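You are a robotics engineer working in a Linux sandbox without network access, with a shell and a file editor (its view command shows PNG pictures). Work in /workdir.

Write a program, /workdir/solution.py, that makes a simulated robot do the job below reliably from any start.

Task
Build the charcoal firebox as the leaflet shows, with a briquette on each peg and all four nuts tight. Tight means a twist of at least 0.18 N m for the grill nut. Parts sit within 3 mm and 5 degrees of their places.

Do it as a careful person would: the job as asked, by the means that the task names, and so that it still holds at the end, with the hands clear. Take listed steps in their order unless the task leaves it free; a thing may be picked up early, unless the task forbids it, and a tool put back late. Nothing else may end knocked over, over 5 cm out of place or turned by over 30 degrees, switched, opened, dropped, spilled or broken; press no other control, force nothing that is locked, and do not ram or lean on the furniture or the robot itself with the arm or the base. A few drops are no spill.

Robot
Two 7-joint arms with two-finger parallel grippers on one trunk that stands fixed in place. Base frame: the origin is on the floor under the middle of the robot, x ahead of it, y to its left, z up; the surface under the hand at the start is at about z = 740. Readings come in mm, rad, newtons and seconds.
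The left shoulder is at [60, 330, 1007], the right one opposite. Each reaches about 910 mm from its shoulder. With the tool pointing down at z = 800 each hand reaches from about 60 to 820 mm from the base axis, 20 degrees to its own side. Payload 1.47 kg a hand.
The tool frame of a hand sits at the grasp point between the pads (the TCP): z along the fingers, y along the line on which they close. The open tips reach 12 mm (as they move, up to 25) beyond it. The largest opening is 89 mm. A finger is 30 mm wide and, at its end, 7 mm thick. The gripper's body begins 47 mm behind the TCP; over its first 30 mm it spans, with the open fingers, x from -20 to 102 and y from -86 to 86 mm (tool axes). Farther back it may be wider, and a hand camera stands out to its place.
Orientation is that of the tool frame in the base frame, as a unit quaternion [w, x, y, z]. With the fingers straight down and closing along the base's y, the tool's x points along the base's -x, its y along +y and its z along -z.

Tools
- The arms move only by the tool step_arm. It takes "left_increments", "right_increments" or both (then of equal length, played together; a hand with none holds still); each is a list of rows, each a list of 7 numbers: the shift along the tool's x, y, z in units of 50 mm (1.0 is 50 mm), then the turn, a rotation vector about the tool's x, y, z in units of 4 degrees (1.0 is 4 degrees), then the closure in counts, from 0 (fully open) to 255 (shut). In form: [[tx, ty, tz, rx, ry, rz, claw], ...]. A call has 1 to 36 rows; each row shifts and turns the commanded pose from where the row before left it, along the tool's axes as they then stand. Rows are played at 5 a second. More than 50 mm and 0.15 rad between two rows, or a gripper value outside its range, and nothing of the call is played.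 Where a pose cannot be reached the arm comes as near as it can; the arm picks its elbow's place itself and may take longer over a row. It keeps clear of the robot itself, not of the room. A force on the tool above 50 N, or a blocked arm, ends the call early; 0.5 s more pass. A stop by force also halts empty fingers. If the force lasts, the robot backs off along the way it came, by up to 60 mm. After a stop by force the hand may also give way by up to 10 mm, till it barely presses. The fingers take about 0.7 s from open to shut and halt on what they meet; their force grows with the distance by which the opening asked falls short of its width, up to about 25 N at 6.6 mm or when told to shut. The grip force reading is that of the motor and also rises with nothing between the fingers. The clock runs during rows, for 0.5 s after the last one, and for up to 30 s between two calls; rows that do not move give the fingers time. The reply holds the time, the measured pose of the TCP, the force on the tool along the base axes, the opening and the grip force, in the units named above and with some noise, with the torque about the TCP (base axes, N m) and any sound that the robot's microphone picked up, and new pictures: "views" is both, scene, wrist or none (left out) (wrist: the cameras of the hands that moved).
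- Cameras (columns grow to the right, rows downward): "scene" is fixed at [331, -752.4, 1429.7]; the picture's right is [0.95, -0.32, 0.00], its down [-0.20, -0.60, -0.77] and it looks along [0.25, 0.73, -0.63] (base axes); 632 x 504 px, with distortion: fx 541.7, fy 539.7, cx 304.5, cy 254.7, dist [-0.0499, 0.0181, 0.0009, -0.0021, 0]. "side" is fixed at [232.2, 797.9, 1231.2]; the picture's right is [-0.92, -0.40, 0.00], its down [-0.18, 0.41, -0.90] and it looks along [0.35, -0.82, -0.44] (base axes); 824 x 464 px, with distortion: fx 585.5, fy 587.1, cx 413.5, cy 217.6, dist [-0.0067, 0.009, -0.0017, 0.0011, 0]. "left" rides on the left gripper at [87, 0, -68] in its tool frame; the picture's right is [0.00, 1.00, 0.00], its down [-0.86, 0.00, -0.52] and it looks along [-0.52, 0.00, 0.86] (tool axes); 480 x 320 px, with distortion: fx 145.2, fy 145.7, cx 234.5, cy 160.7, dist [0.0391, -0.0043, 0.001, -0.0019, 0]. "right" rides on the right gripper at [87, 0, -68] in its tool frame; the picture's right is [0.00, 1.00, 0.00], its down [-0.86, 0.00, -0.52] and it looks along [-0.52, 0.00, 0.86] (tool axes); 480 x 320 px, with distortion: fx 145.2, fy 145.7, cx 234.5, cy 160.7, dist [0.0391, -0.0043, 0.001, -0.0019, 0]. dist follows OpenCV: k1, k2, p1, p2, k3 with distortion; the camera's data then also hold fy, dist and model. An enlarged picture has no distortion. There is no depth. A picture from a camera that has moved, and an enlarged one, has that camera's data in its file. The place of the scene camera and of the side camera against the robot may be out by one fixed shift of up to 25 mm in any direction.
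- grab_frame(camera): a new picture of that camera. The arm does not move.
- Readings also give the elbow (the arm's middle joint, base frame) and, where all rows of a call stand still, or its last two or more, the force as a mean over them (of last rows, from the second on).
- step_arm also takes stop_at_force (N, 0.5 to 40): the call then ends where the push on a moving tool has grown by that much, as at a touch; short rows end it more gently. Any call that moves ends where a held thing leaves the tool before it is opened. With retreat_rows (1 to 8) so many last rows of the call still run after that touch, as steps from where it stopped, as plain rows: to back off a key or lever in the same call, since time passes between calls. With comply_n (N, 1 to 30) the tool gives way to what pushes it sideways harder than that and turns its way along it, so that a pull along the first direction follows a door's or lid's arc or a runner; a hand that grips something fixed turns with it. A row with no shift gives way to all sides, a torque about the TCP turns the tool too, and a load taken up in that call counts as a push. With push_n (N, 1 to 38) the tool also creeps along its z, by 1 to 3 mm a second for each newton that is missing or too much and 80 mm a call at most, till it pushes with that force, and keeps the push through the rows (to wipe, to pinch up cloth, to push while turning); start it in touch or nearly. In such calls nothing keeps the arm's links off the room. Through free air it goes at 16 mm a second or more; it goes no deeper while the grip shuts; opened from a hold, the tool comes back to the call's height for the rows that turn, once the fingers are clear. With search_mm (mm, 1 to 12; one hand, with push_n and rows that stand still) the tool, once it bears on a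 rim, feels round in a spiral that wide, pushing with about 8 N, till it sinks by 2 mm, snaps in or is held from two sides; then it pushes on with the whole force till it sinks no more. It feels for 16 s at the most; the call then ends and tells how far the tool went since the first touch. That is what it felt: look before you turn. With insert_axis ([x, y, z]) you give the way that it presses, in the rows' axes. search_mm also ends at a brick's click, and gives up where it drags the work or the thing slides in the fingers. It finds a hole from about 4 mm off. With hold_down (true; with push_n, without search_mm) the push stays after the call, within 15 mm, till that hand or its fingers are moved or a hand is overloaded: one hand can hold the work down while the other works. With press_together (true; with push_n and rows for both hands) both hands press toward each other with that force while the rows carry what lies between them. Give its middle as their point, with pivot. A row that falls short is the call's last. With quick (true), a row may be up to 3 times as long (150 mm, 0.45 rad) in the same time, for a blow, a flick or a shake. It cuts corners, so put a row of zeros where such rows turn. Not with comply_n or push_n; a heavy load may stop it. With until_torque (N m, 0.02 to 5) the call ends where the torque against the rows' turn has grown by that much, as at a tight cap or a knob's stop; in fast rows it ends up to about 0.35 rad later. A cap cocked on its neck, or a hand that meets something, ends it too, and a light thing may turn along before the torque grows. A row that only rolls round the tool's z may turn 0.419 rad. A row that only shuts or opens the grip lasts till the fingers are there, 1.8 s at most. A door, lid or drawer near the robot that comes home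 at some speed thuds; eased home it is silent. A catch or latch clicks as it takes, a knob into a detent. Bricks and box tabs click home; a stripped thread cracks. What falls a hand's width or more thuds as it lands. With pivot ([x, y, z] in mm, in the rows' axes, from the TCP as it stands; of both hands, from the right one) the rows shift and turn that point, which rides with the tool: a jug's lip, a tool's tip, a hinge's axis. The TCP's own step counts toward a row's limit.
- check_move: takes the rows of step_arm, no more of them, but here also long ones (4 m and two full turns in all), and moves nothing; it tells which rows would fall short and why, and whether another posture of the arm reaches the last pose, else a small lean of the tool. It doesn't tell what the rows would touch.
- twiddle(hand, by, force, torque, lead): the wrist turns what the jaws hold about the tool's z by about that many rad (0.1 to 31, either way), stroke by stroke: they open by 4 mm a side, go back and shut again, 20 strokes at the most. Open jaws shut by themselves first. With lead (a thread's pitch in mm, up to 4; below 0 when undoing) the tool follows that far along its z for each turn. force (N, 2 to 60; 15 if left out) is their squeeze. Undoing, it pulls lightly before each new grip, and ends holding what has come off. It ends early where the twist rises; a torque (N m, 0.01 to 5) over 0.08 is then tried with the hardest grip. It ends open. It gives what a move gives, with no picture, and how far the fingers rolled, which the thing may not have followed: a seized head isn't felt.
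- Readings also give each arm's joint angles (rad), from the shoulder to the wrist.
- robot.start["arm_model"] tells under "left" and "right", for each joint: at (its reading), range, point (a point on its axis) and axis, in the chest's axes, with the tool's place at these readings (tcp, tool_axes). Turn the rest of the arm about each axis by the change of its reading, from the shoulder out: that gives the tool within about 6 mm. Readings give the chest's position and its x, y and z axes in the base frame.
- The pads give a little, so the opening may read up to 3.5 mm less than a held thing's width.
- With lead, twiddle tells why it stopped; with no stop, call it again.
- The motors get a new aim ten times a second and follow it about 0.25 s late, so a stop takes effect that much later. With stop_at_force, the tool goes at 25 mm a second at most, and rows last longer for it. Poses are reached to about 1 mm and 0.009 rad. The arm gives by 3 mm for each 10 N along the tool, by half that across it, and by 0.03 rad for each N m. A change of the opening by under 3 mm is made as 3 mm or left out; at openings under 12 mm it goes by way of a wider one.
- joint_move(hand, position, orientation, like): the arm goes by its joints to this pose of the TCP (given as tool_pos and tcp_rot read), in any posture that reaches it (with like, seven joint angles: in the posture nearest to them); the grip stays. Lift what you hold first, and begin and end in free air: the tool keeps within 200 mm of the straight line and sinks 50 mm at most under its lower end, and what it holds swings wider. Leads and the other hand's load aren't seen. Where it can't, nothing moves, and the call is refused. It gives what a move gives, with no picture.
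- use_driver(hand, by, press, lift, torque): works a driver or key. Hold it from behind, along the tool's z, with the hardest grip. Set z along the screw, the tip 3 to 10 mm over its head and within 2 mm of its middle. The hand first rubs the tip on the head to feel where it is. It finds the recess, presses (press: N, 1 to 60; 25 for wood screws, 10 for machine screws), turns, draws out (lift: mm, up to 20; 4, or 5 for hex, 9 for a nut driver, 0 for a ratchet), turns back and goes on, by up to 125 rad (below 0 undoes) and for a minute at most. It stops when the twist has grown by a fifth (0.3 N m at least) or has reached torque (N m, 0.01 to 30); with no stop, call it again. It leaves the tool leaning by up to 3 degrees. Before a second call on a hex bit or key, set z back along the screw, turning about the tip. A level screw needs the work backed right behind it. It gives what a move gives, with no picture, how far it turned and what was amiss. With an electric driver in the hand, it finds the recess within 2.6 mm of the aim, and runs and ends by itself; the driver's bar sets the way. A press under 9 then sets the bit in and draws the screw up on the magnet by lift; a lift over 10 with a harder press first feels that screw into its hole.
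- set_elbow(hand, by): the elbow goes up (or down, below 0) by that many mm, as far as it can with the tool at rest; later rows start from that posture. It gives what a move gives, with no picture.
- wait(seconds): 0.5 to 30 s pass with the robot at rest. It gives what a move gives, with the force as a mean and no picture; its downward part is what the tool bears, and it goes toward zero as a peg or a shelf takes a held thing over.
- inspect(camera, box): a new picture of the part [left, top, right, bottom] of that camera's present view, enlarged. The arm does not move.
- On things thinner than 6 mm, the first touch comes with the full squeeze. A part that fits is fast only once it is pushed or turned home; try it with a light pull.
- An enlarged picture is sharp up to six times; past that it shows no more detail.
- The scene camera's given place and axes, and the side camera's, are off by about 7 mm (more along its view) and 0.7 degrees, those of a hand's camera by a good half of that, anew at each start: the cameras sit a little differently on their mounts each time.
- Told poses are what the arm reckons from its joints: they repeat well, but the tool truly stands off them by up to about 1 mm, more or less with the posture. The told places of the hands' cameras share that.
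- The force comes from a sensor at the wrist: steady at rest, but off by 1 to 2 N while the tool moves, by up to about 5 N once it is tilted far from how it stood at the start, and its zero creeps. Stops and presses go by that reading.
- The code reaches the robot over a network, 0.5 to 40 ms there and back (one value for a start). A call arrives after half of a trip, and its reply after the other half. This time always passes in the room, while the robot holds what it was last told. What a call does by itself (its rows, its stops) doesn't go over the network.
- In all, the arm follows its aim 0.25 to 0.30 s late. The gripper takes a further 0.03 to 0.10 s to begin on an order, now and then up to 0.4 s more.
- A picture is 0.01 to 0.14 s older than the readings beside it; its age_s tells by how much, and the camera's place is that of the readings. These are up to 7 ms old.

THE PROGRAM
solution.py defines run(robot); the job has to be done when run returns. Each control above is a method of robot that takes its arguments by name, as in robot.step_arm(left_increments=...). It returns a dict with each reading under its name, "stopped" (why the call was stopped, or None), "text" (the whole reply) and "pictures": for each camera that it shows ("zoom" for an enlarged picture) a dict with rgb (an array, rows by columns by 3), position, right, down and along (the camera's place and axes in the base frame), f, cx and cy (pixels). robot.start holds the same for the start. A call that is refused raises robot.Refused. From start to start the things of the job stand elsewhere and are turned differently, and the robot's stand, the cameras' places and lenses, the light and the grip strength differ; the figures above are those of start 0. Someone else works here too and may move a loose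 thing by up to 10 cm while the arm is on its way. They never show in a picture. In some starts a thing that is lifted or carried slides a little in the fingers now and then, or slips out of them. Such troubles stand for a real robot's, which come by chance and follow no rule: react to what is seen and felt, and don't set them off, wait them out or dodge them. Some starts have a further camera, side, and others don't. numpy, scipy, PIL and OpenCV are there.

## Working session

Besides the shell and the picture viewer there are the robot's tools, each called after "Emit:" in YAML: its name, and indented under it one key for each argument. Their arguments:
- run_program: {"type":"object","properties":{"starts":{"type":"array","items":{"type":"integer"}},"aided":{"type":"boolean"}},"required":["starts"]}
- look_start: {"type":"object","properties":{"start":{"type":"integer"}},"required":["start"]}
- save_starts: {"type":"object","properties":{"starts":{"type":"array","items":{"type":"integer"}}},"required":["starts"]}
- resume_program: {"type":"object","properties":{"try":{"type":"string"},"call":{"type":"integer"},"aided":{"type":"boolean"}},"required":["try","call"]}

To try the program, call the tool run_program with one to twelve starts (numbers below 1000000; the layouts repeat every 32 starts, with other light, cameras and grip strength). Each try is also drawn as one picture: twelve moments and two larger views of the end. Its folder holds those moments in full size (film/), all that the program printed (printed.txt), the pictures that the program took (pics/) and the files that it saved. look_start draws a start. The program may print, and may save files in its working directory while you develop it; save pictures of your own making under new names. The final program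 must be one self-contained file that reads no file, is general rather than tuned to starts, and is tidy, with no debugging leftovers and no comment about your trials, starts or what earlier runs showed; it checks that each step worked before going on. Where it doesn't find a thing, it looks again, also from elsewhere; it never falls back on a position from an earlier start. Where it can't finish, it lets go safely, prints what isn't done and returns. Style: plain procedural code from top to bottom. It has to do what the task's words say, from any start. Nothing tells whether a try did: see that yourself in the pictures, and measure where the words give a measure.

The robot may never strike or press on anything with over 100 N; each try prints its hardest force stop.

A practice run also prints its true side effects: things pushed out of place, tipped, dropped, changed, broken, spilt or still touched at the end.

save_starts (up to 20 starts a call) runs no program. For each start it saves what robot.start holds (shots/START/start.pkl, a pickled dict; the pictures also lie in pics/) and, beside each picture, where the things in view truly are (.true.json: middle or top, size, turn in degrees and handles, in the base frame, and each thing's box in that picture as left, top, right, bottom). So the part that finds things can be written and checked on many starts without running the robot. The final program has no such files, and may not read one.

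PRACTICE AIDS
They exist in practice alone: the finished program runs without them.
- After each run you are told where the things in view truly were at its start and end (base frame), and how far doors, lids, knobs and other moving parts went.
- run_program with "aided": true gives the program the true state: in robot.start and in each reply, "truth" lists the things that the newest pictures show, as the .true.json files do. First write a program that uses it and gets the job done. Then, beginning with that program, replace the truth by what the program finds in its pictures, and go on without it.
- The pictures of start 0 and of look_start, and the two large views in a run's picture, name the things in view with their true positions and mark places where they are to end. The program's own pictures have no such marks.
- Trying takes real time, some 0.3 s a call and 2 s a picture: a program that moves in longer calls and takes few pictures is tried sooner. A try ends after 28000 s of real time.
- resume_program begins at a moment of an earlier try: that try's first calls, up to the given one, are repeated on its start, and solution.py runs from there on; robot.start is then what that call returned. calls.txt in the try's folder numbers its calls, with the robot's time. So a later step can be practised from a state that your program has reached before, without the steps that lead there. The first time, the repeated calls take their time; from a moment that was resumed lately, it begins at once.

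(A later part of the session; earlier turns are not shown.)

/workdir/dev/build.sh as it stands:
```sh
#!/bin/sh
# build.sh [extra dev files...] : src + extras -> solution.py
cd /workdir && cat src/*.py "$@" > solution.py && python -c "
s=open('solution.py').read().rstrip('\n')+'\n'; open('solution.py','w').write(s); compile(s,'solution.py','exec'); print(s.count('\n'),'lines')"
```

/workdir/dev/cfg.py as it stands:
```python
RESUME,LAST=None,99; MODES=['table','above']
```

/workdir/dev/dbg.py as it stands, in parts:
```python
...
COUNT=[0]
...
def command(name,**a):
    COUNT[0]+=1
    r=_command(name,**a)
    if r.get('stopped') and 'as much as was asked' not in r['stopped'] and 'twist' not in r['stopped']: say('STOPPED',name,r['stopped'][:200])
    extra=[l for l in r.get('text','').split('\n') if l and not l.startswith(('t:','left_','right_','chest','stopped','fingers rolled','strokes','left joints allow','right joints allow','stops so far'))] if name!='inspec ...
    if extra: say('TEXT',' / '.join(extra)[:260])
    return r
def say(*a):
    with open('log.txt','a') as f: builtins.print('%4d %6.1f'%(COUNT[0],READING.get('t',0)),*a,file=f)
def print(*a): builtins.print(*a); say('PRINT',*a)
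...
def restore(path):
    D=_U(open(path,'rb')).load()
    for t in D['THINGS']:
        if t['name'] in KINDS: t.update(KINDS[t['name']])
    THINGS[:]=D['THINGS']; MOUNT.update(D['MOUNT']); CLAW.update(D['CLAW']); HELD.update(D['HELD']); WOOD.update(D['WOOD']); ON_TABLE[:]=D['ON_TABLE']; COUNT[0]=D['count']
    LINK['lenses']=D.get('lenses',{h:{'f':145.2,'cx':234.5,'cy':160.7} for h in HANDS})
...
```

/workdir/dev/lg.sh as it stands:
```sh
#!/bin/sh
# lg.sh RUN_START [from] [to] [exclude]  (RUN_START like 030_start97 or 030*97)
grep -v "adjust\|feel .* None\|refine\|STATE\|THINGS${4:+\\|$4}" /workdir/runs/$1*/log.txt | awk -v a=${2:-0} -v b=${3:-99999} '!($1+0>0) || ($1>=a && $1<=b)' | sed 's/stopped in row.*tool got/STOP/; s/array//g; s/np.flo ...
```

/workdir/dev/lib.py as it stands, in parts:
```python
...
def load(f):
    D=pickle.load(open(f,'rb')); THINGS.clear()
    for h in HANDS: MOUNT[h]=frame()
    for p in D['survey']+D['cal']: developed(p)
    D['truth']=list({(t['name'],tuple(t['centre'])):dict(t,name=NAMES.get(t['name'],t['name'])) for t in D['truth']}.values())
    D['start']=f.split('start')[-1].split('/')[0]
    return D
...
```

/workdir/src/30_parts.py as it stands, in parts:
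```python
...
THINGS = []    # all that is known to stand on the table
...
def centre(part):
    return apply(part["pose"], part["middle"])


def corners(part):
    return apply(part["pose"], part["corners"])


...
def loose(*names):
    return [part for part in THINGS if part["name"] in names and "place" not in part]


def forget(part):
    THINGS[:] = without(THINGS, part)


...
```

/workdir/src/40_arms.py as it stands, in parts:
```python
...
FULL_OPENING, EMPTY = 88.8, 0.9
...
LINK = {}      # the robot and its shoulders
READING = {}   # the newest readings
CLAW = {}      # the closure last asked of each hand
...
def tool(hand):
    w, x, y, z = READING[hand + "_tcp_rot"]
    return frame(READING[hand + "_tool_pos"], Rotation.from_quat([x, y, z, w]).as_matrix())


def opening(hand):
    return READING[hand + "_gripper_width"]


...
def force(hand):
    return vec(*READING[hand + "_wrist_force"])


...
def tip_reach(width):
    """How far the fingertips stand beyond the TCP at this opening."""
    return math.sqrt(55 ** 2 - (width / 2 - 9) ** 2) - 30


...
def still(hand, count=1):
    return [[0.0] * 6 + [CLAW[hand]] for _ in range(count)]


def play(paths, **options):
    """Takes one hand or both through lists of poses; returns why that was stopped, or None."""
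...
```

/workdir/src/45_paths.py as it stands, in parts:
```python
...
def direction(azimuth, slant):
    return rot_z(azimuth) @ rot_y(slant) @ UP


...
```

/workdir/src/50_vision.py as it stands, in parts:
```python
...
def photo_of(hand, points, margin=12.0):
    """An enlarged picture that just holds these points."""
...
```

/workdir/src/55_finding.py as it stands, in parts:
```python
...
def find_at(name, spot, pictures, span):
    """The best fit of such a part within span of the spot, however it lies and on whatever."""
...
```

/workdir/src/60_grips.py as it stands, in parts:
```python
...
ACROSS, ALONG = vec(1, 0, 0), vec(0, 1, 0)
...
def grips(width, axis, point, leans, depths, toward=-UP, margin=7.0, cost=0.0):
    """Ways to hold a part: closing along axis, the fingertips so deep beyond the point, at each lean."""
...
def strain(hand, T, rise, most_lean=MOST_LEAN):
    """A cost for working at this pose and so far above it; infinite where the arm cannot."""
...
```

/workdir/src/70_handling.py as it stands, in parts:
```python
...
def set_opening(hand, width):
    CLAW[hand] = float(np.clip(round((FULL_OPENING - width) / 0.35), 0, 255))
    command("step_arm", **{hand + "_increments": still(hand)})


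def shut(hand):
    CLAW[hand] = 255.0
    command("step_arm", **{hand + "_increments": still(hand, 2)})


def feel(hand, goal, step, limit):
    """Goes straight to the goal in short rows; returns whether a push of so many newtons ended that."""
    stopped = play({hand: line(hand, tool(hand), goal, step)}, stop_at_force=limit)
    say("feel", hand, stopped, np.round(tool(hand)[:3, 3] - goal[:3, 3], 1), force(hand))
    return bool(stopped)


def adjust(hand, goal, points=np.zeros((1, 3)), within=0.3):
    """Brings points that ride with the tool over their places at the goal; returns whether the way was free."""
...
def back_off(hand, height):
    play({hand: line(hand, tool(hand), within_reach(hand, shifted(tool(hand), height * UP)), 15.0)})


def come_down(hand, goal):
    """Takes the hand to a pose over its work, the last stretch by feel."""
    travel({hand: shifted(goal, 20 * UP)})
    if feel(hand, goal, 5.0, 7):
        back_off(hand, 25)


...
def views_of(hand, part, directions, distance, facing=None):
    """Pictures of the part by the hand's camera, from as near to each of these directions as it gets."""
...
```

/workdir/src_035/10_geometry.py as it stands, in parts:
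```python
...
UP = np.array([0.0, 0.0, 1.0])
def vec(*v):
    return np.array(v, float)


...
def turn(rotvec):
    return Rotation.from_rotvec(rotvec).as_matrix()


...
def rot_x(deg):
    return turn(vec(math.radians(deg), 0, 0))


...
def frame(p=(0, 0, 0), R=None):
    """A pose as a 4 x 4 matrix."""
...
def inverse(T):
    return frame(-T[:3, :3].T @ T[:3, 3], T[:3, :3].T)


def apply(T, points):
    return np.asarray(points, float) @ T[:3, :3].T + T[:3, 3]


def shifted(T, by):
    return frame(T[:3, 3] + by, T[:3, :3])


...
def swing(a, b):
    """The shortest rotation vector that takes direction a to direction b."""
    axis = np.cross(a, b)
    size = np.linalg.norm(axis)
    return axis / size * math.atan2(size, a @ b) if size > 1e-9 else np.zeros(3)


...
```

```bash
cd /workdir; n=$(grep -m1 DROP runs/038_start96/log.txt | awk '{print $1}'); awk -v a=$n '$1>=a' runs/038_start96/log.txt | grep -v "refine\|STATE" | cut -c1-230 | head -48; echo; n=$(grep -m1 DROP runs/038_start97/log.txt | awk '{print $1}'); N=45 dev/lg.sh 038_start97 $n
```

```text
  46   83.9 DROP table side panel [389. 102. 841.]
  52   89.5 look around side panel [389.37 102.12 840.97]
  52   89.5 near side panel 0.0 [769.6 306.6 747.9] tilt 0.0 yaw -90.0
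  52   89.5 find side panel 0.78 0.99 [393.4 110.5 741.7] tilt 90.0 yaw -88.4
  54  100.8 TEXT right hand out of reach, approached as far as the arm can: row 1
  54  100.8 elbow right [-0.215, -0.621, -0.325, 2.442, -0.195, 1.306, -0.426]
  58  106.3 there side panel 0.83 0.42
  58  106.3 refit side panel [0.83, 0.83, 0.83, 0.75, 0.83, 0.83, 0.54] [-0.8 -0.  -0. ] [392.6 110.4 741.5] tilt 89.8 yaw -88.8
  58  106.3 plan side panel right 49.1 88.8 [348.1 129.1 755.2] tilt 0.4 yaw -88.4 air [348.1 129.1 755.2] tilt 0.4 yaw -88.4
  61  110.5 feel right None [-0.4  0.  -0. ] [-0.2  0.   0.2]
  62  110.5 last look 0.8 [0.7 0.3]
  62  110.5 adjust [  5.65   0.06 -31.19] 5.65 [-0.68  5.98  0.16]
  63  112.5 feel right None [0.3 0.7 0.6] [ 0.   0.1 -0.1]
  63  112.5 adjust [-0.25 -0.74 -0.59] 0.74 [ 0.28  0.07 -0.13]
  64  113.3 feel right None [ 0.1 -0.9 -0.5] [ 0.   0.  -0.3]
  64  113.3 adjust [-0.05  0.86  0.51] 0.86 [ 0.28  0.07 -0.13]
  65  114.0 feel right None [0.3 0.6 0.8] [ 0.1 -0.1 -0.2]
  65  114.0 adjust [-0.25 -0.64 -0.79] 0.64 [ 0.28  0.07 -0.13]
  66  117.4 feel right stopped in row 14 (right hand): the force on the tool changed by as much as was asked; the commanded pose now lies on the row's line, as far along as the tool got [0.2 0.3 4.5] [0.  0.  0.2]
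  68  126.1 shut 0.0 88
  70  129.9 feel right None [ -0.7  -6.6 -15.1] [-0.1  0.3 -0.2]
  70  129.9 PRINT Trying again, as the fingers missed the side panel.
  75  139.9 there side panel 0.36 0.42
  75  139.9 refit side panel [0.36, 0.36, 0.36, 0.34, 0.23, 0.22, 0.25] [-5.4  0.8  1.3] [387.1 111.9 742.2] tilt 89.9 yaw -87.5
  75  139.9 PRINT Looking again, as the side panel is not where it was.
  76  141.7 TEXT left hand out of reach, approached as far as the arm can: row 1
  76  141.7 elbow left [0.693, -0.218, -0.777, 2.669, 0.686, 0.934, -2.094]
  81  147.9 TEXT left hand out of reach, approached as far as the arm can: row 1
  81  147.9 elbow left [0.759, -0.579, 0.25, 2.569, -0.115, 0.984, 1.038]
  83  149.2 look around side panel [348.6  108.87 740.97]
  83  149.2 near side panel 0.0 [769.6 306.6 747.9] tilt 0.0 yaw -90.0
  83  149.2 find side panel 0.79 0.98 [375.7 111.9 741.7] tilt 90.0 yaw -87.1
  87  161.2 there side panel 0.8 0.42
  87  161.2 refit side panel [0.8, 0.8, 0.8, 0.69, 0.8, 0.8, 0.49] [-0.6 -0.5  0.1] [375.1 111.4 741.7] tilt 89.8 yaw -87.3
  87  161.2 plan side panel left 48.9 88.8 [330.2 129.1 755.4] tilt 0.3 yaw 92.9 air [330.2 129.1 755.4] tilt 0.3 yaw 92.9
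  89  164.7 TEXT left hand out of reach, approached as far as the arm can: row 1
  89  164.7 elbow left [0.565, -0.257, -0.656, 2.71, 0.665, 0.949, -2.066]
  91  168.0 feel left None [-0.2 -0.2  0.6] [-0.5 -0.3 -0.4]
  92  168.0 last look 0.81 [1.  0.1]
  92  168.0 adjust [ -5.28  -0.99 -30.92] 5.28 [ 0.51 -6.   -0.16]
  93  170.1 feel left None [-0.1  0.2 -0.8] [-0.4  0.  -0.5]
  93  170.1 adjust [ 0.12 -0.19  0.78] 0.19 [ 0.1  -0.09  0.25]
  94  173.8 feel left stopped in row 16 (left hand): the force on the tool changed by as much as was asked; the commanded pose now lies on the row's line, as far along as the tool got [-0.1  0.2  3.1] [-0.4 -0.2  0.4]
  96  182.5 shut 0.0 88
  98  185.8 feel left None [ -4.4   5.1 -14.3] [-0.4  0.  -0.4]
  98  185.8 PRINT Trying again, as the fingers missed the side panel.
  99  189.5 off goal left [ 310.  510. 1010.] tilt 0.0 yaw 180.0 [ 307.3  509.1 1011.8] tilt 0.0 yaw -179.5 [-0.278, -0.623, -0.278, 2.443, -0.166, 1.306, -0.45]
 103  195.3 there side panel 0.84 0.42

 47 95.8 DROP table front panel [460. 96. 841.]
 53 102.7 look around front panel [459.96 96.18 840.77]
 53 102.7 near front panel 0.0 [625.3 405. 747.8] tilt 0.0 yaw -90.0
 53 102.7 find front panel 0.69 1.0 [457.3 107.3 746.4] tilt 90.0 yaw -41.7
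 57 115.3 there front panel 0.71 0.42
 57 115.3 refit front panel [0.71, 0.71, 0.71, 0.62, 0.71, 0.71, 0.5, 0.3, 0.43] [ 0.1 -0.2 0.7] [457.4 107.1 747.2] tilt 90.1 yaw -41.4
 57 115.3 plan front panel left 45.3 88.8 [443. 61. 760.6] tilt 0.4 yaw 138.3 air [443. 61. 760.6] tilt 0.4 yaw 138.3
 61 120.5 last look 0.63 [0.8 0.2]
 65 130.6 shut 88.4 88
 68 133.7 grip [ 1.1 -0.2 -5.8] [-0.3 -0.4 -1.3] 0.73
 69 133.7 grip [ 0.2 -0.1 0. ] [-0. 0. -0.] 0.73
 70 135.1 PRINT Trying again, as the front panel cannot pass from hand to hand.
 71 135.1 grip [-0.3 0. 0. ] [-0. 0. -0.] 0.73
 72 136.2 PRINT Trying again, as the front panel cannot pass from hand to hand.
 73 136.2 grip [ 0.1 -0.1 -0. ] [0. 0. 0.] 0.73
 74 137.4 PRINT Trying again, as the front panel cannot pass from hand to hand.
 75 137.4 grip [ 0. -0. -0.] [-0. 0. 0.] 0.73
 76 138.6 PRINT Trying again, as the front panel cannot pass from hand to hand.
 83 151.9 TEXT right hand out of reach, approached as far as the arm can: row 1
 83 151.9 elbow right [0.079, 0.154, 0.719, 2.157, 0.07, 0.682, 1.318]
 85 154.1 there front panel 0.74 0.42
 85 154.1 refit front panel [0.74, 0.73, 0.74, 0.71, 0.74, 0.73, 0.5, 0.32, 0.48] [-0.1 1.2 -0.4] [463.1 113.7 746.5] tilt 89.9 yaw -40.8
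 85 154.1 plan front panel right 47.6 88.8 [449.5 67.4 760. ] tilt 0.1 yaw 139.2 air [449.5 67.4 760. ] tilt 0.1 yaw 139.2
 89 158.8 last look 0.71 [0.3 0.2]
 94 169.7 shut 88.8 88
 97 172.8 grip [-1.1 -0.1 -4.2] [-2.4 6.9 -0.6] 0.72
 98 172.8 grip [ 0.2 -0.1 -0.1] [-0. 0.1 0. ] 0.72
 99 174.7 TEXT left hand out of reach, approached as far as the arm can: row 1
 99 174.7 elbow left [-0.382, -0.588, -0.185, 2.433, -0.112, 1.297, -0.51]
 104 185.5 grip [ 0.4 -0.2 0.1] [-0.2 0. 0. ] 0.67
 105 186.7 TEXT left hand out of reach, approached as far as the arm can: row 1
 105 186.7 elbow left [0.202, 0.113, 0.738, 1.15, -0.161, 1.859, -0.18]
 107 192.7 TEXT right hand out of reach, approached as far as the arm can: row 1
 107 192.7 elbow right [-2.164, 0.401, 3.014, 2.676, 0.691, 0.147, -2.423]
 109 197.6 reposture right [-2.691, 0.906, 2.381, 2.403, -0.579, 1.497, -0.035]
 112 206.7 meeting [378.8 0.8 989.9] tilt 43.7 yaw -30.5 [ 450.7 18.9 1021.9] tilt 43.7 yaw 156.9 [-1.433, 0.672, 2.084, 2.627, -1.037, 0.267, -1.131] [0.063, 0.141, 0.195, 1.707, 0.7, 1.548
 115 213.0 taken 2.0 [-0.5 -0.7 0.7] [ 0.6 1.2 -3.1]
 118 218.9 TEXT right hand out of reach, approached as far as the arm can: row 1
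 118 218.9 elbow right [-2.227, 0.698, 2.957, 2.742, 0.278, 0.372, -2.1]
 120 227.6 reposture right [-0.127, -0.642, -0.393, 2.44, -0.237, 1.312, -0.389]
 121 228.6 room 30.0 141
 124 241.7 off goal right [498.7 288.3 959.7] tilt 42.2 yaw 32.7 [496. 288.3 958. ] tilt 42.2 yaw 33.3 [1.004, 0.604, -0.056, 1.543, -0.379, 0.291, -2.428]
 126 241.7 grip [ 1.4 -0.1 -0.1] [ 0. 0.3 -0.1] 0.59
 126 241.7 build [0.89 0.04] 0.54 [0.59] [ 0.6 0.3 -0.2] []
 126 241.7 room 29.4 141
```

```bash
cd /workdir; python - <<'E'
import json,glob
for s in (0,1,5):
    d=json.load(open(f'/workdir/shots/{s}/pics/000_scene.true.json')); d=d if isinstance(d,list) else d.get('things',d)
    print([t for t in d if 'panel' in t['name']][::3])
E
grep -h "shut" runs/038*/log.txt; for r in 96 98 99; do grep "refit side\|find side\|plan side" runs/038_start$r/log.txt | sed 's/\[0\.[0-9]*, .*, 0\.[0-9]*\]//' | cut -c1-110 | tail -12; done; ls runs/038_start96 | tr '\n' ' '
```

```text
[{'name': 'side panel', 'centre': [672.0, 305.0, 792.0], 'size': [111.0, 2.0, 88.0], 'yaw': -90.0, 'tilt': 2, 'foot_top_z': [748.0, 836.0], 'box': [287, 132, 304, 180]}, {'name': 'front panel', 'centre': [621.0, 305.0, 792.0], 'size': [111.0, 7.0, 88.0], 'yaw': -90.0, 'tilt': 2, 'foot_top_z': [748.0, 836.0], 'box': [268, 136, 285, 192]}]
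[{'name': 'side panel', 'centre': [671.0, 405.0, 792.0], 'size': [111.0, 2.0, 88.0], 'yaw': -90.0, 'tilt': 2, 'foot_top_z': [748.0, 836.0], 'box': [123, 337, 175, 409]}, {'name': 'front panel', 'centre': [621.0, 405.0, 792.0], 'size': [111.0, 7.0, 88.0], 'yaw': -90.0, 'tilt': 2, 'foot_top_z': [748.0, 836.0], 'box': [146, 351, 195, 424]}]
[{'name': 'side panel', 'centre': [667.0, 349.0, 792.0], 'size': [111.0, 2.0, 88.0], 'yaw': -91.0, 'tilt': 2, 'foot_top_z': [748.0, 836.0], 'box': [276, 335, 282, 420]}, {'name': 'front panel', 'centre': [617.0, 350.0, 792.0], 'size': [111.0, 7.0, 88.0], 'yaw': -91.0, 'tilt': 2, 'foot_top_z': [748.0, 836.0], 'box': [303, 332, 314, 418]}]
  40   70.5 shut 2.1 2
  68  126.1 shut 0.0 88
  96  182.5 shut 0.0 88
 112  211.1 shut 17.6 88
 140  263.3 shut 17.6 88
  41   80.3 shut 2.0 2
  65  130.6 shut 88.4 88
  94  169.7 shut 88.8 88
 159  286.0 shut 2.0 2
  43   73.7 shut 2.0 2
  70  129.6 shut 0.0 88
 101  192.5 shut 0.0 88
 116  224.0 shut 0.0 88
 147  285.8 shut 0.0 88
 161  316.3 shut 0.0 88
  39   76.2 shut 2.0 2
  67  132.8 shut 12.3 88
  95  191.4 shut 0.0 88
 123  244.9 shut 0.0 88
 138  277.6 shut 0.0 88
 154  308.0 shut 50.4 88
  75  139.9 refit side panel  [-5.4  0.8  1.3] [387.1 111.9 742.2] tilt 89.9 yaw -87.5
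  83  149.2 find side panel 0.79 0.98 [375.7 111.9 741.7] tilt 90.0 yaw -87.1
  87  161.2 refit side panel  [-0.6 -0.5  0.1] [375.1 111.4 741.7] tilt 89.8 yaw -87.3
  87  161.2 plan side panel left 48.9 88.8 [330.2 129.1 755.4] tilt 0.3 yaw 92.9 air [330.2 129.1 755.4] tilt 
 103  195.3 refit side panel  [-3.5 -1.  -0.3] [371.7 110.9 741.6] tilt 89.8 yaw -85.6
 103  195.3 plan side panel right 54.4 88.8 [329.5  87.2 755. ] tilt 0.4 yaw -85.2 air [329.5  87.2 755. ] til
 119  225.2 refit side panel  [-4.3  1.2  1.3] [367.5 109.4 742.1] tilt 90.0 yaw -88.5
 127  234.5 find side panel 0.79 0.99 [355.9 109.3 741.8] tilt 90.0 yaw -88.1
 131  246.5 refit side panel  [-0.5 -0.4  0. ] [355.4 108.9 741.7] tilt 90.0 yaw -88.2
 131  246.5 plan side panel left 52.7 88.8 [312.1  87.4 755.2] tilt 0.1 yaw 91.8 air [312.1  87.4 755.2] tilt 
 147  276.3 refit side panel  [ 7.5 -1.  -0.1] [363.1 106.7 741.7] tilt 89.8 yaw -88.5
 155  286.9 find side panel 0.78 0.94 [375.5 107.4 741.7] tilt 90.0 yaw -88.1
  77  144.0 refit side panel  [1.1 0.  0.3] [406.4  31.1 742. ] tilt 90.1 yaw -101.2
  86  156.9 find side panel 0.79 0.99 [395.5  33.6 741.7] tilt 90.0 yaw -101.2
  92  174.9 refit side panel  [-0.8 -0.2  0.2] [394.7  33.4 741.8] tilt 90.0 yaw -101.2
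  92  174.9 plan side panel left 48.4 88.8 [347.6  22.3 755.3] tilt 0.0 yaw 78.8 air [347.6  22.3 755.3] tilt 
 108  205.8 refit side panel  [ 8.4 -2.3  0.6] [402.7  30.2 742.4] tilt 90.0 yaw -102.0
 108  205.8 plan side panel right 49.9 88.8 [355.5  19.6 755.8] tilt 0.2 yaw -101.9 air [355.5  19.6 755.8] ti
 123  238.2 refit side panel  [-5.3  2.3  0.8] [397.4  31.1 742.5] tilt 89.9 yaw -104.0
 132  250.7 find side panel 0.79 0.99 [386.4  34.  741.7] tilt 90.0 yaw -103.8
 137  268.1 refit side panel  [-0.7 -0.2  0.4] [385.8  33.7 742. ] tilt 89.9 yaw -103.9
 137  268.1 plan side panel left 51.7 88.8 [347.9  63.7 755.5] tilt 0.1 yaw 76.2 air [347.9  63.7 755.5] tilt 
 153  297.9 refit side panel  [-0.4 -3.6  0.2] [385.6  31.2 742. ] tilt 89.8 yaw -101.9
 153  297.9 plan side panel left 58.8 88.8 [346.7  59.8 755.6] tilt 0.2 yaw -101.8 air [346.7  59.8 755.6] til
  74  146.8 refit side panel  [-9.   6.9 -0.2] [365.8 -49.6 741.3] tilt 89.8 yaw -125.4
  82  158.8 find side panel 0.77 0.99 [355.9 -42.1 741.8] tilt 90.0 yaw -125.3
  87  175.9 refit side panel  [ 0.1 -0.6 -0.4] [355.9 -42.7 741.2] tilt 89.7 yaw -125.3
  87  175.9 plan side panel left 52.3 88.8 [308.5 -33.6 754.8] tilt 0.3 yaw 54.7 air [308.5 -33.6 754.8] tilt 
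 103  207.4 refit side panel  [ 4.  -6.   0.4] [288.1   1.1 741.9] tilt 90.1 yaw 56.7
 110  214.6 find side panel 0.76 0.99 [379.1 -60.1 741.7] tilt 90.0 yaw -124.4
 114  225.3 refit side panel  [-0.3 -0.7  0.4] [378.7 -60.7 741.8] tilt 89.7 yaw -124.6
 114  225.3 plan side panel right 52.0 88.8 [331.2 -52.5 755.4] tilt 0.4 yaw -124.4 air [331.2 -52.5 755.4] ti
 130  258.7 refit side panel  [ 1.6  2.6 -0.4] [309.5  -5.8 741.4] tilt 90.1 yaw 52.3
 130  258.7 plan side panel left 55.6 88.8 [332.1 -48.6 754.8] tilt 0.1 yaw 52.3 air [332.1 -48.6 754.8] tilt 
 145  291.3 refit side panel  [-5.5  3.5  0.4] [373.6 -56.7 741.9] tilt 89.7 yaw -127.8
 145  291.3 plan side panel right 58.4 88.8 [360.7  -1.5 755.7] tilt 0.4 yaw -127.5 air [360.7  -1.5 755.7] ti
calls.txt case_0013_calibrate.pkl case_0013_find_table.pkl case_0032_refit.pkl case_0052_around.pkl case_0058_refit.pkl case_0075_refit.pkl case_0083_around.pkl case_0087_refit.pkl case_0103_refit.pkl case_0119_refit.pkl case_0127_around.pkl case_0131_refit.pkl case_0147_refit.pkl case_0155_around.pkl film film.png log.txt pics printed.txt solution.py state_0027.pkl state_0052.pkl state_0070.pkl state_0083.pkl state_0098.pkl state_0114.pkl state_0127.pkl state_0142.pkl v0032_refit.jpg v0036_last.jpg v0058_refit.jpg v0062_last.jpg v0075_refit.jpg v0087_refit.jpg v0092_last.jpg v0103_refit.jpg v0107_last.jpg v0119_refit.jpg v0131_refit.jpg v0136_last.jpg v0147_refit.jpg 
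```

```bash
cd /workdir; cat > dev/t22.py <<'E'

def tips(hand):
    return [round(float(apply(tool(hand),[0,s*44.4,tip_reach(88.8)])[2]),2) for s in (1,-1)]
def trial(x0,pre,push,tilt,extra):
    part=[p for p in loose('side panel') if p['pose'][2,2]<.9][0]; hand='right'
    pics=views_of(hand,part,[direction(200,15),direction(290,20)],240)
    forget(part); part=find_at('side panel',centre(part)[:2],pics,21); THINGS.append(part)
    face=1 if part['pose'][2,1]>0 else -1
    ways=grips(88, UP, (x0, face, 44), (0,), (0,), -face * ALONG, 0.4)
    way=min(ways,key=lambda w:strain(hand,part['pose']@w['taking'],45))
    grasp=part['pose']@way['taking']; grasp=frame(grasp[:3,3],turn(swing(grasp[:3,2],-UP))@grasp[:3,:3]); set_opening(hand,88.8); come_down(hand,shifted(grasp,30*UP))
    finger = frame((0, FULL_OPENING / 2, tip_reach(FULL_OPENING)))
    at=lambda tip,o,d,t: tip @ frame((0, o, d), rot_x(t)) @ inverse(finger)
    tip=grasp@finger; adjust(hand,at(tip,4,-10,tilt),within=0.7); feel(hand,at(tip,4,6,tilt),1.0,3)
    tip = tip @ frame((0, 0, (inverse(tip) @ tool(hand) @ finger)[2, 3]))
    say('TRIAL',x0,pre,push,tilt,extra,'down',tips(hand))
    play({hand:[at(tip,4-k,0,tilt) for k in range(1,pre+1)]},push_n=push); say('pushed',tips(hand),force(hand),READING[hand+'_moment'])
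    tip=tip @ frame((0, 0, (inverse(tip) @ tool(hand) @ finger)[2, 3]))
    play({hand:[at(tip,4-pre-k,0,tilt-k*(tilt+extra)/8) for k in range(1,9)]},push_n=push)
    command('wait',seconds=0.6); say('level',tips(hand),force(hand),READING[hand+'_moment'],opening(hand))
    p=photo_of(hand,corners(part),10); cv2.imwrite('x%04d.jpg'%COUNT[0],p['rgb'][...,::-1])
    set_opening(hand,82); command('wait',seconds=0.6); say('closed',opening(hand),READING[hand+'_gripper_force'],tips(hand),force(hand),READING[hand+'_moment'])
    if opening(hand)>86:
        shut(hand); say('shut',opening(hand),force(hand)); back_off(hand,30); command('wait',seconds=1.0); say('lifted',opening(hand),force(hand)); feel(hand,shifted(tool(hand),-32*UP),2.0,3)
    set_opening(hand,88.8); back_off(hand,45); part['pose']=shifted(part['pose'],-(pre+4)*grasp[:3,1])
def run(robot):
    chest = vec(*robot.start["chest position"])
    LINK.update(robot=robot, left=chest + (60, 330, 0), right=chest + (60, -330, 0))
    restore('/workdir/runs/038_start96/state_0052.pkl'); command('wait',seconds=0.5)
    try:
        for a in [(0,10,3.0,4,0),(0,10,3.0,4,1),(8,10,3.0,4,0),(0,10,8.0,4,0)]: trial(*a)
    except Exception:
        say(traceback.format_exc()); builtins.print(traceback.format_exc()[-400:])
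E
echo "RESUME,LAST=None,99" > dev/cfg.py && dev/build.sh dev/dbg.py dev/cfg.py dev/t22.py; sed -n 50,53p runs/038_start96/calls.txt
```

```text
2439 lines
50 88.2 s inspect
51 89.5 s step_arm
52 89.6 s inspect
53 98.8 s step_arm
```

Emit:
resume_program:
  try: "038_start96"
  call: 52

```text
start 96: the program ran to its end; ended at 243 s after 81 calls; force stops 0; side effects: none; picture: runs/039_start96/film.png
truly, at the start (base frame, mm): cast iron hearth middle [638.0, 14.0, 755.0], turned 178.0 degrees; corner post middle [580.0, 155.0, 810.0], turned -90.0 degrees; corner post middle [642.0, 155.0, 810.0], turned -90.0 degrees; corner post middle [704.0, 155.0, 810.0], turned -90.0 degrees; corner post middle [766.0, 155.0, 810.0], turned -90.0 degrees; side panel middle [672.0, 305.0, 792.0], turned -90.0 degrees; side panel middle [720.0, 305.0, 792.0], turned -90.0 degrees; side panel middle [767.0, 305.0, 792.0], turned -90.0 degrees; front panel middle [621.0, 305.0, 792.0], turned -90.0 degrees; draft slide middle [417.0, 290.0, 744.0], turned 28.0 degrees; ash pan middle [501.0, -136.0, 756.0], turned -84.0 degrees; fire grate middle [539.0, -289.0, 766.0], turned -94.0 degrees; hex briquette middle [483.0, -385.0, 768.0], turned 53.0 degrees; hex briquette middle [590.0, -388.0, 768.0], turned -94.0 degrees; hex briquette middle [735.0, -402.0, 768.0], turned 142.0 degrees; hex briquette middle [629.0, -326.0, 768.0], turned 108.0 degrees
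truly, at the end (base frame, mm): cast iron hearth middle [638.0, 14.0, 755.0], turned 178.0 degrees; corner post middle [580.0, 155.0, 810.0], turned -90.0 degrees; corner post middle [642.0, 155.0, 810.0], turned -90.0 degrees; corner post middle [704.0, 155.0, 810.0], turned -90.0 degrees; corner post middle [766.0, 155.0, 810.0], turned -90.0 degrees; side panel middle [672.0, 305.0, 792.0], turned -90.0 degrees; side panel middle [720.0, 305.0, 792.0], turned -90.0 degrees; side panel middle [275.0, 107.0, 741.0], turned -88.0 degrees; front panel middle [621.0, 305.0, 792.0], turned -90.0 degrees; draft slide middle [417.0, 290.0, 744.0], turned 28.0 degrees; ash pan middle [501.0, -136.0, 756.0], turned -84.0 degrees; fire grate middle [539.0, -289.0, 766.0], turned -94.0 degrees; hex briquette middle [483.0, -385.0, 768.0], turned 53.0 degrees; hex briquette middle [590.0, -388.0, 768.0], turned -94.0 degrees; hex briquette middle [735.0, -402.0, 768.0], turned 142.0 degrees; hex briquette middle [629.0, -326.0, 768.0], turned 108.0 degrees
```

```bash
cd /workdir; grep "TRIAL\|pushed\|level\|closed\|shut\|lifted\|Error\|PRINT" runs/039_start96/log.txt | cut -c1-200; cd runs/039_start96; python - <<'E'
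import cv2,glob,numpy as np
ims=[cv2.imread(f) for f in sorted(glob.glob('x*.jpg'))]
cv2.imwrite('/workdir/pics/a.png',np.vstack([np.hstack(ims[:2]),np.hstack(ims[2:4])]))
E
```

```text
  67  129.2 TRIAL 0 10 3.0 4 0 down [740.58, 746.48]
  68  131.7 pushed [740.44, 746.22] [ 1.7 -0.4  4. ] [-0.06, -0.22, -0.02]
  70  135.0 level [740.28, 740.53] [ 0.  -0.6  2.9] [-0.03, -0.16, -0.03] 88.8
  73  138.8 closed 82.7 0.1 [743.69, 745.32] [0.2 0.1 0.1] [-0.01, 0.02, -0.01]
  86  162.1 TRIAL 0 10 3.0 4 1 down [741.01, 746.65]
  87  164.6 pushed [741.1, 747.37] [ 1.2 -0.1  2.5] [-0.04, -0.16, 0.0]
  89  167.9 level [740.98, 740.23] [ 0.5 -1.2  3.4] [0.03, 0.2, 0.04] 89.2
  92  171.2 closed 80.8 1.0 [745.99, 745.23] [ 0.4 -0.5  3.1] [-0.01, 0.08, 0.01]
 105  193.8 TRIAL 8 10 3.0 4 0 down [741.18, 747.09]
 106  196.4 pushed [741.17, 746.69] [ 1.7 -0.2  3.2] [0.06, -0.19, -0.04]
 108  199.6 level [741.04, 741.78] [-0.5 -0.3  1. ] [0.0, -0.05, -0.02] 88.8
 111  202.6 closed 82.7 0.4 [743.69, 744.93] [ 0.7 -0.6  2.3] [-0.01, 0.1, 0.02]
 125  231.8 TRIAL 0 10 8.0 4 0 down [740.8, 747.08]
 126  234.4 pushed [740.54, 745.31] [ 4.  -0.4  6.6] [-0.07, -0.42, 0.02]
 128  237.6 level [740.61, 740.6] [2.9 0.3 6.7] [-0.08, -0.34, 0.04] 89.2
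 131  240.0 closed 83.6 0.1 [742.77, 744.65] [0.2 1.8 6.4] [-0.02, -0.13, 0.05]
```

View /workdir/pics/a.png

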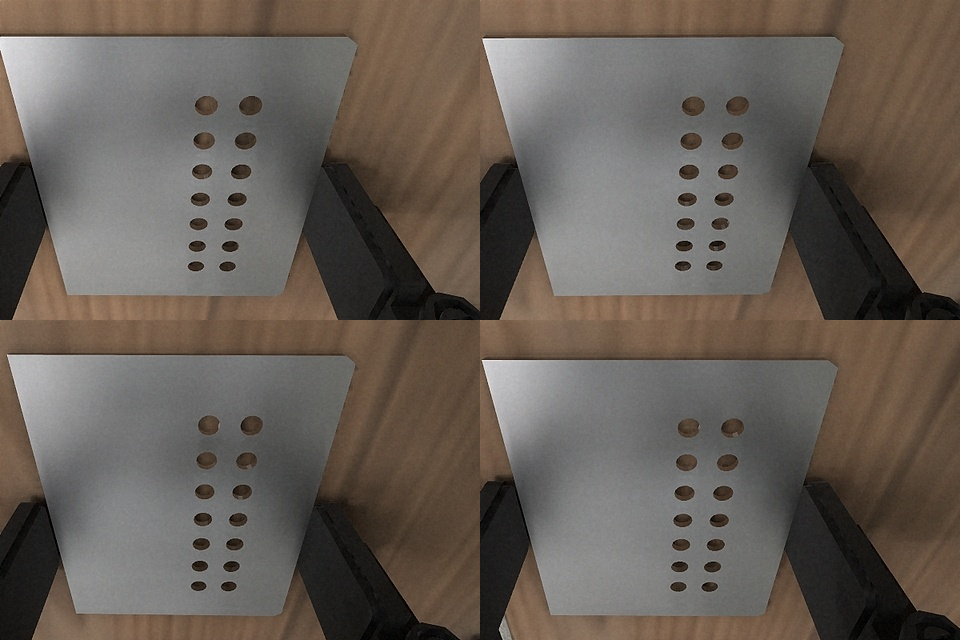

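```bash
cd /workdir; grep -h -B2 "shut 17.6\|shut 12.3\|shut 50" runs/038*/log.txt | cut -c1-260 | head -8; python - <<'E'
s=open('/workdir/dev/t22.py').read()
s=s.replace("def trial(x0,pre,push,tilt,extra):","def trial(x0,pre,push,tilt,extra,hold,claw):")
s=s.replace("""    p=photo_of(hand,corners(part),10); cv2.imwrite('x%04d.jpg'%COUNT[0],p['rgb'][...,::-1])
    set_opening(hand,82); command('wait',seconds=0.6);""","""    if hold>0:
        command('step_arm',**{hand+'_increments':still(hand,4)},push_n=hold); say('pressed',tips(hand),force(hand),READING[hand+'_moment'])
        CLAW[hand]=claw; r=command('step_arm',**{hand+'_increments':still(hand,4)},push_n=hold)
    else:
        play({hand:[shifted(tool(hand),-hold*UP)]}); say('raised',tips(hand),force(hand)); CLAW[hand]=claw; command('step_arm',**{hand+'_increments':still(hand,2)})
    p=photo_of(hand,corners(part),10); cv2.imwrite('x%04d.jpg'%COUNT[0],p['rgb'][...,::-1])
    command('wait',seconds=0.6);""")
s=s.replace("shut(hand); say('shut',opening(hand),force(hand)); back_off","back_off")
s=s.replace("[(0,10,3.0,4,0),(0,10,3.0,4,1),(8,10,3.0,4,0),(0,10,8.0,4,0)]","[(0,6,3.0,4,0.3,10.0,12.0),(0,6,3.0,4,0.3,25.0,20.0),(0,6,3.0,4,0.3,-1.0,9.0),(0,6,3.0,4,0.3,12.0,255.0)]")
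s=s.replace("way=min(ways,key=lambda w:strain(hand,part['pose']@w['taking'],45))","way=min(ways,key=lambda w:(part['pose']@w['taking'])[0,1])")
open('/workdir/dev/t22.py','w').write(s)
E
dev/build.sh dev/dbg.py dev/cfg.py dev/t22.py
```

```text
 109  202.2 adjust [-0.27 -0.38 -0.01] 0.38 [-0.13  0.05 -0.17]
 110  205.9 feel right stopped in row 16 (right hand): the force on the tool changed by as much as was asked; the commanded pose now lies on the row's line, as far along as the tool got [ 0.8 -0.2  4.8] [-0.6  0.   0.9]
 112  211.1 shut 17.6 88
--
 137  254.7 adjust [0.14 0.44 0.22] 0.44 [ 0.04 -0.1  -0.1 ]
 138  258.3 feel left stopped in row 15 (left hand): the force on the tool changed by as much as was asked; the commanded pose now lies on the row's line, as far along as the tool got [-0.2 -0.   3.5] [0.  0.5 0.7]
 140  263.3 shut 17.6 88
--
2444 lines
```

Emit:
resume_program:
  try: "038_start96"
  call: 52

```text
start 96: the program ran to its end; ended at 244 s after 84 calls; force stops 0; side effects: none; picture: runs/040_start96/film.png
truly, at the start (base frame, mm): cast iron hearth middle [638.0, 14.0, 755.0], turned 178.0 degrees; corner post middle [580.0, 155.0, 810.0], turned -90.0 degrees; corner post middle [642.0, 155.0, 810.0], turned -90.0 degrees; corner post middle [704.0, 155.0, 810.0], turned -90.0 degrees; corner post middle [766.0, 155.0, 810.0], turned -90.0 degrees; side panel middle [672.0, 305.0, 792.0], turned -90.0 degrees; side panel middle [720.0, 305.0, 792.0], turned -90.0 degrees; side panel middle [767.0, 305.0, 792.0], turned -90.0 degrees; front panel middle [621.0, 305.0, 792.0], turned -90.0 degrees; draft slide middle [417.0, 290.0, 744.0], turned 28.0 degrees; ash pan middle [501.0, -136.0, 756.0], turned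 -84.0 degrees; fire grate middle [539.0, -289.0, 766.0], turned -94.0 degrees; hex briquette middle [483.0, -385.0, 768.0], turned 53.0 degrees; hex briquette middle [590.0, -388.0, 768.0], turned -94.0 degrees; hex briquette middle [735.0, -402.0, 768.0], turned 142.0 degrees; hex briquette middle [629.0, -326.0, 768.0], turned 108.0 degrees
truly, at the end (base frame, mm): cast iron hearth middle [638.0, 14.0, 755.0], turned 178.0 degrees; corner post middle [580.0, 155.0, 810.0], turned -90.0 degrees; corner post middle [642.0, 155.0, 810.0], turned -90.0 degrees; corner post middle [704.0, 155.0, 810.0], turned -90.0 degrees; corner post middle [766.0, 155.0, 810.0], turned -90.0 degrees; side panel middle [672.0, 305.0, 792.0], turned -90.0 degrees; side panel middle [720.0, 305.0, 792.0], turned -90.0 degrees; side panel middle [380.0, 111.0, 741.0], turned -90.0 degrees; front panel middle [621.0, 305.0, 792.0], turned -90.0 degrees; draft slide middle [417.0, 290.0, 744.0], turned 28.0 degrees; ash pan middle [501.0, -136.0, 756.0], turned -84.0 degrees; fire grate middle [539.0, -289.0, 766.0], turned -94.0 degrees; hex briquette middle [483.0, -385.0, 768.0], turned 53.0 degrees; hex briquette middle [590.0, -388.0, 768.0], turned -94.0 degrees; hex briquette middle [735.0, -402.0, 768.0], turned 142.0 degrees; hex briquette middle [629.0, -326.0, 768.0], turned 108.0 degrees
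```

```bash
cd /workdir; grep "TRIAL\|pressed\|level\|raised\|closed\|shut\|lifted\|Error\|PRINT\|TEXT\|STOPPED" runs/040_start96/log.txt | cut -c1-200; cd runs/040_start96; python - <<'E'
import cv2,glob,numpy as np
ims=[(255*(cv2.imread(f)/255.)**.5).astype(np.uint8) for f in sorted(glob.glob('x*.jpg'))]
cv2.imwrite('/workdir/pics/a.png',np.vstack([np.hstack(ims[:2]),np.hstack(ims[2:4])]))
E
```

```text
  55   95.3 TEXT right hand out of reach, approached as far as the arm can: row 1
  58  100.9 TEXT right hand out of reach, approached as far as the arm can: row 1
  67  128.8 TRIAL 0 6 3.0 4 0.3 down [740.92, 746.95]
  70  133.9 level [742.28, 742.53] [-0.2 -0.2  2.4] [0.02, 0.08, 0.0] 88.8
  71  135.2 pressed [740.86, 740.36] [-2.8 -2.3  8.9] [-0.03, 0.37, 0.08]
  74  137.9 closed 86.7 4.9 [742.03, 741.78] [-2.1 -0.8  8.7] [-0.02, 0.35, 0.02]
  76  140.4 lifted 84.8 [0. 0. 0.]
  88  164.0 TRIAL 0 6 3.0 4 0.3 down [740.88, 746.78]
  91  169.0 level [742.58, 741.83] [-0.1 -0.3  0.9] [0.01, 0.03, 0.0] 88.8
  92  170.4 pressed [739.42, 738.8] [-1.7 -6.1 21.9] [-0.26, 0.28, -0.08]
  95  173.6 closed 83.2 12.5 [740.34, 742.48] [ 4.2 -1.8 21.7] [-0.27, -0.48, -0.06]
 106  196.3 TRIAL 0 6 3.0 4 0.3 down [740.9, 747.18]
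 109  201.3 level [742.47, 742.34] [ 0.1 -0.3  1. ] [0.01, 0.02, 0.01] 88.8
 110  202.1 raised [742.51, 742.51] [-0.1  0.1  0.3]
 113  204.2 closed 86.1 0.7 [743.77, 743.64] [-0.2 -0.1  0.3] [0.04, 0.02, -0.01]
 115  206.6 lifted 86.1 [ 0.2  0.2 -0.1]
 127  231.0 TRIAL 0 6 3.0 4 0.3 down [741.12, 747.15]
 130  236.0 level [742.67, 742.54] [-0.6 -0.4  1.6] [0.0, 0.05, 0.02] 88.8
 131  237.3 pressed [740.99, 740.62] [-2.8 -1.2 10.5] [-0.09, 0.32, -0.01]
 134  240.6 closed 0.0 21.7 [753.93, 754.69] [-5.5 -1.1 21.2] [-0.07, 0.08, -0.01]
```

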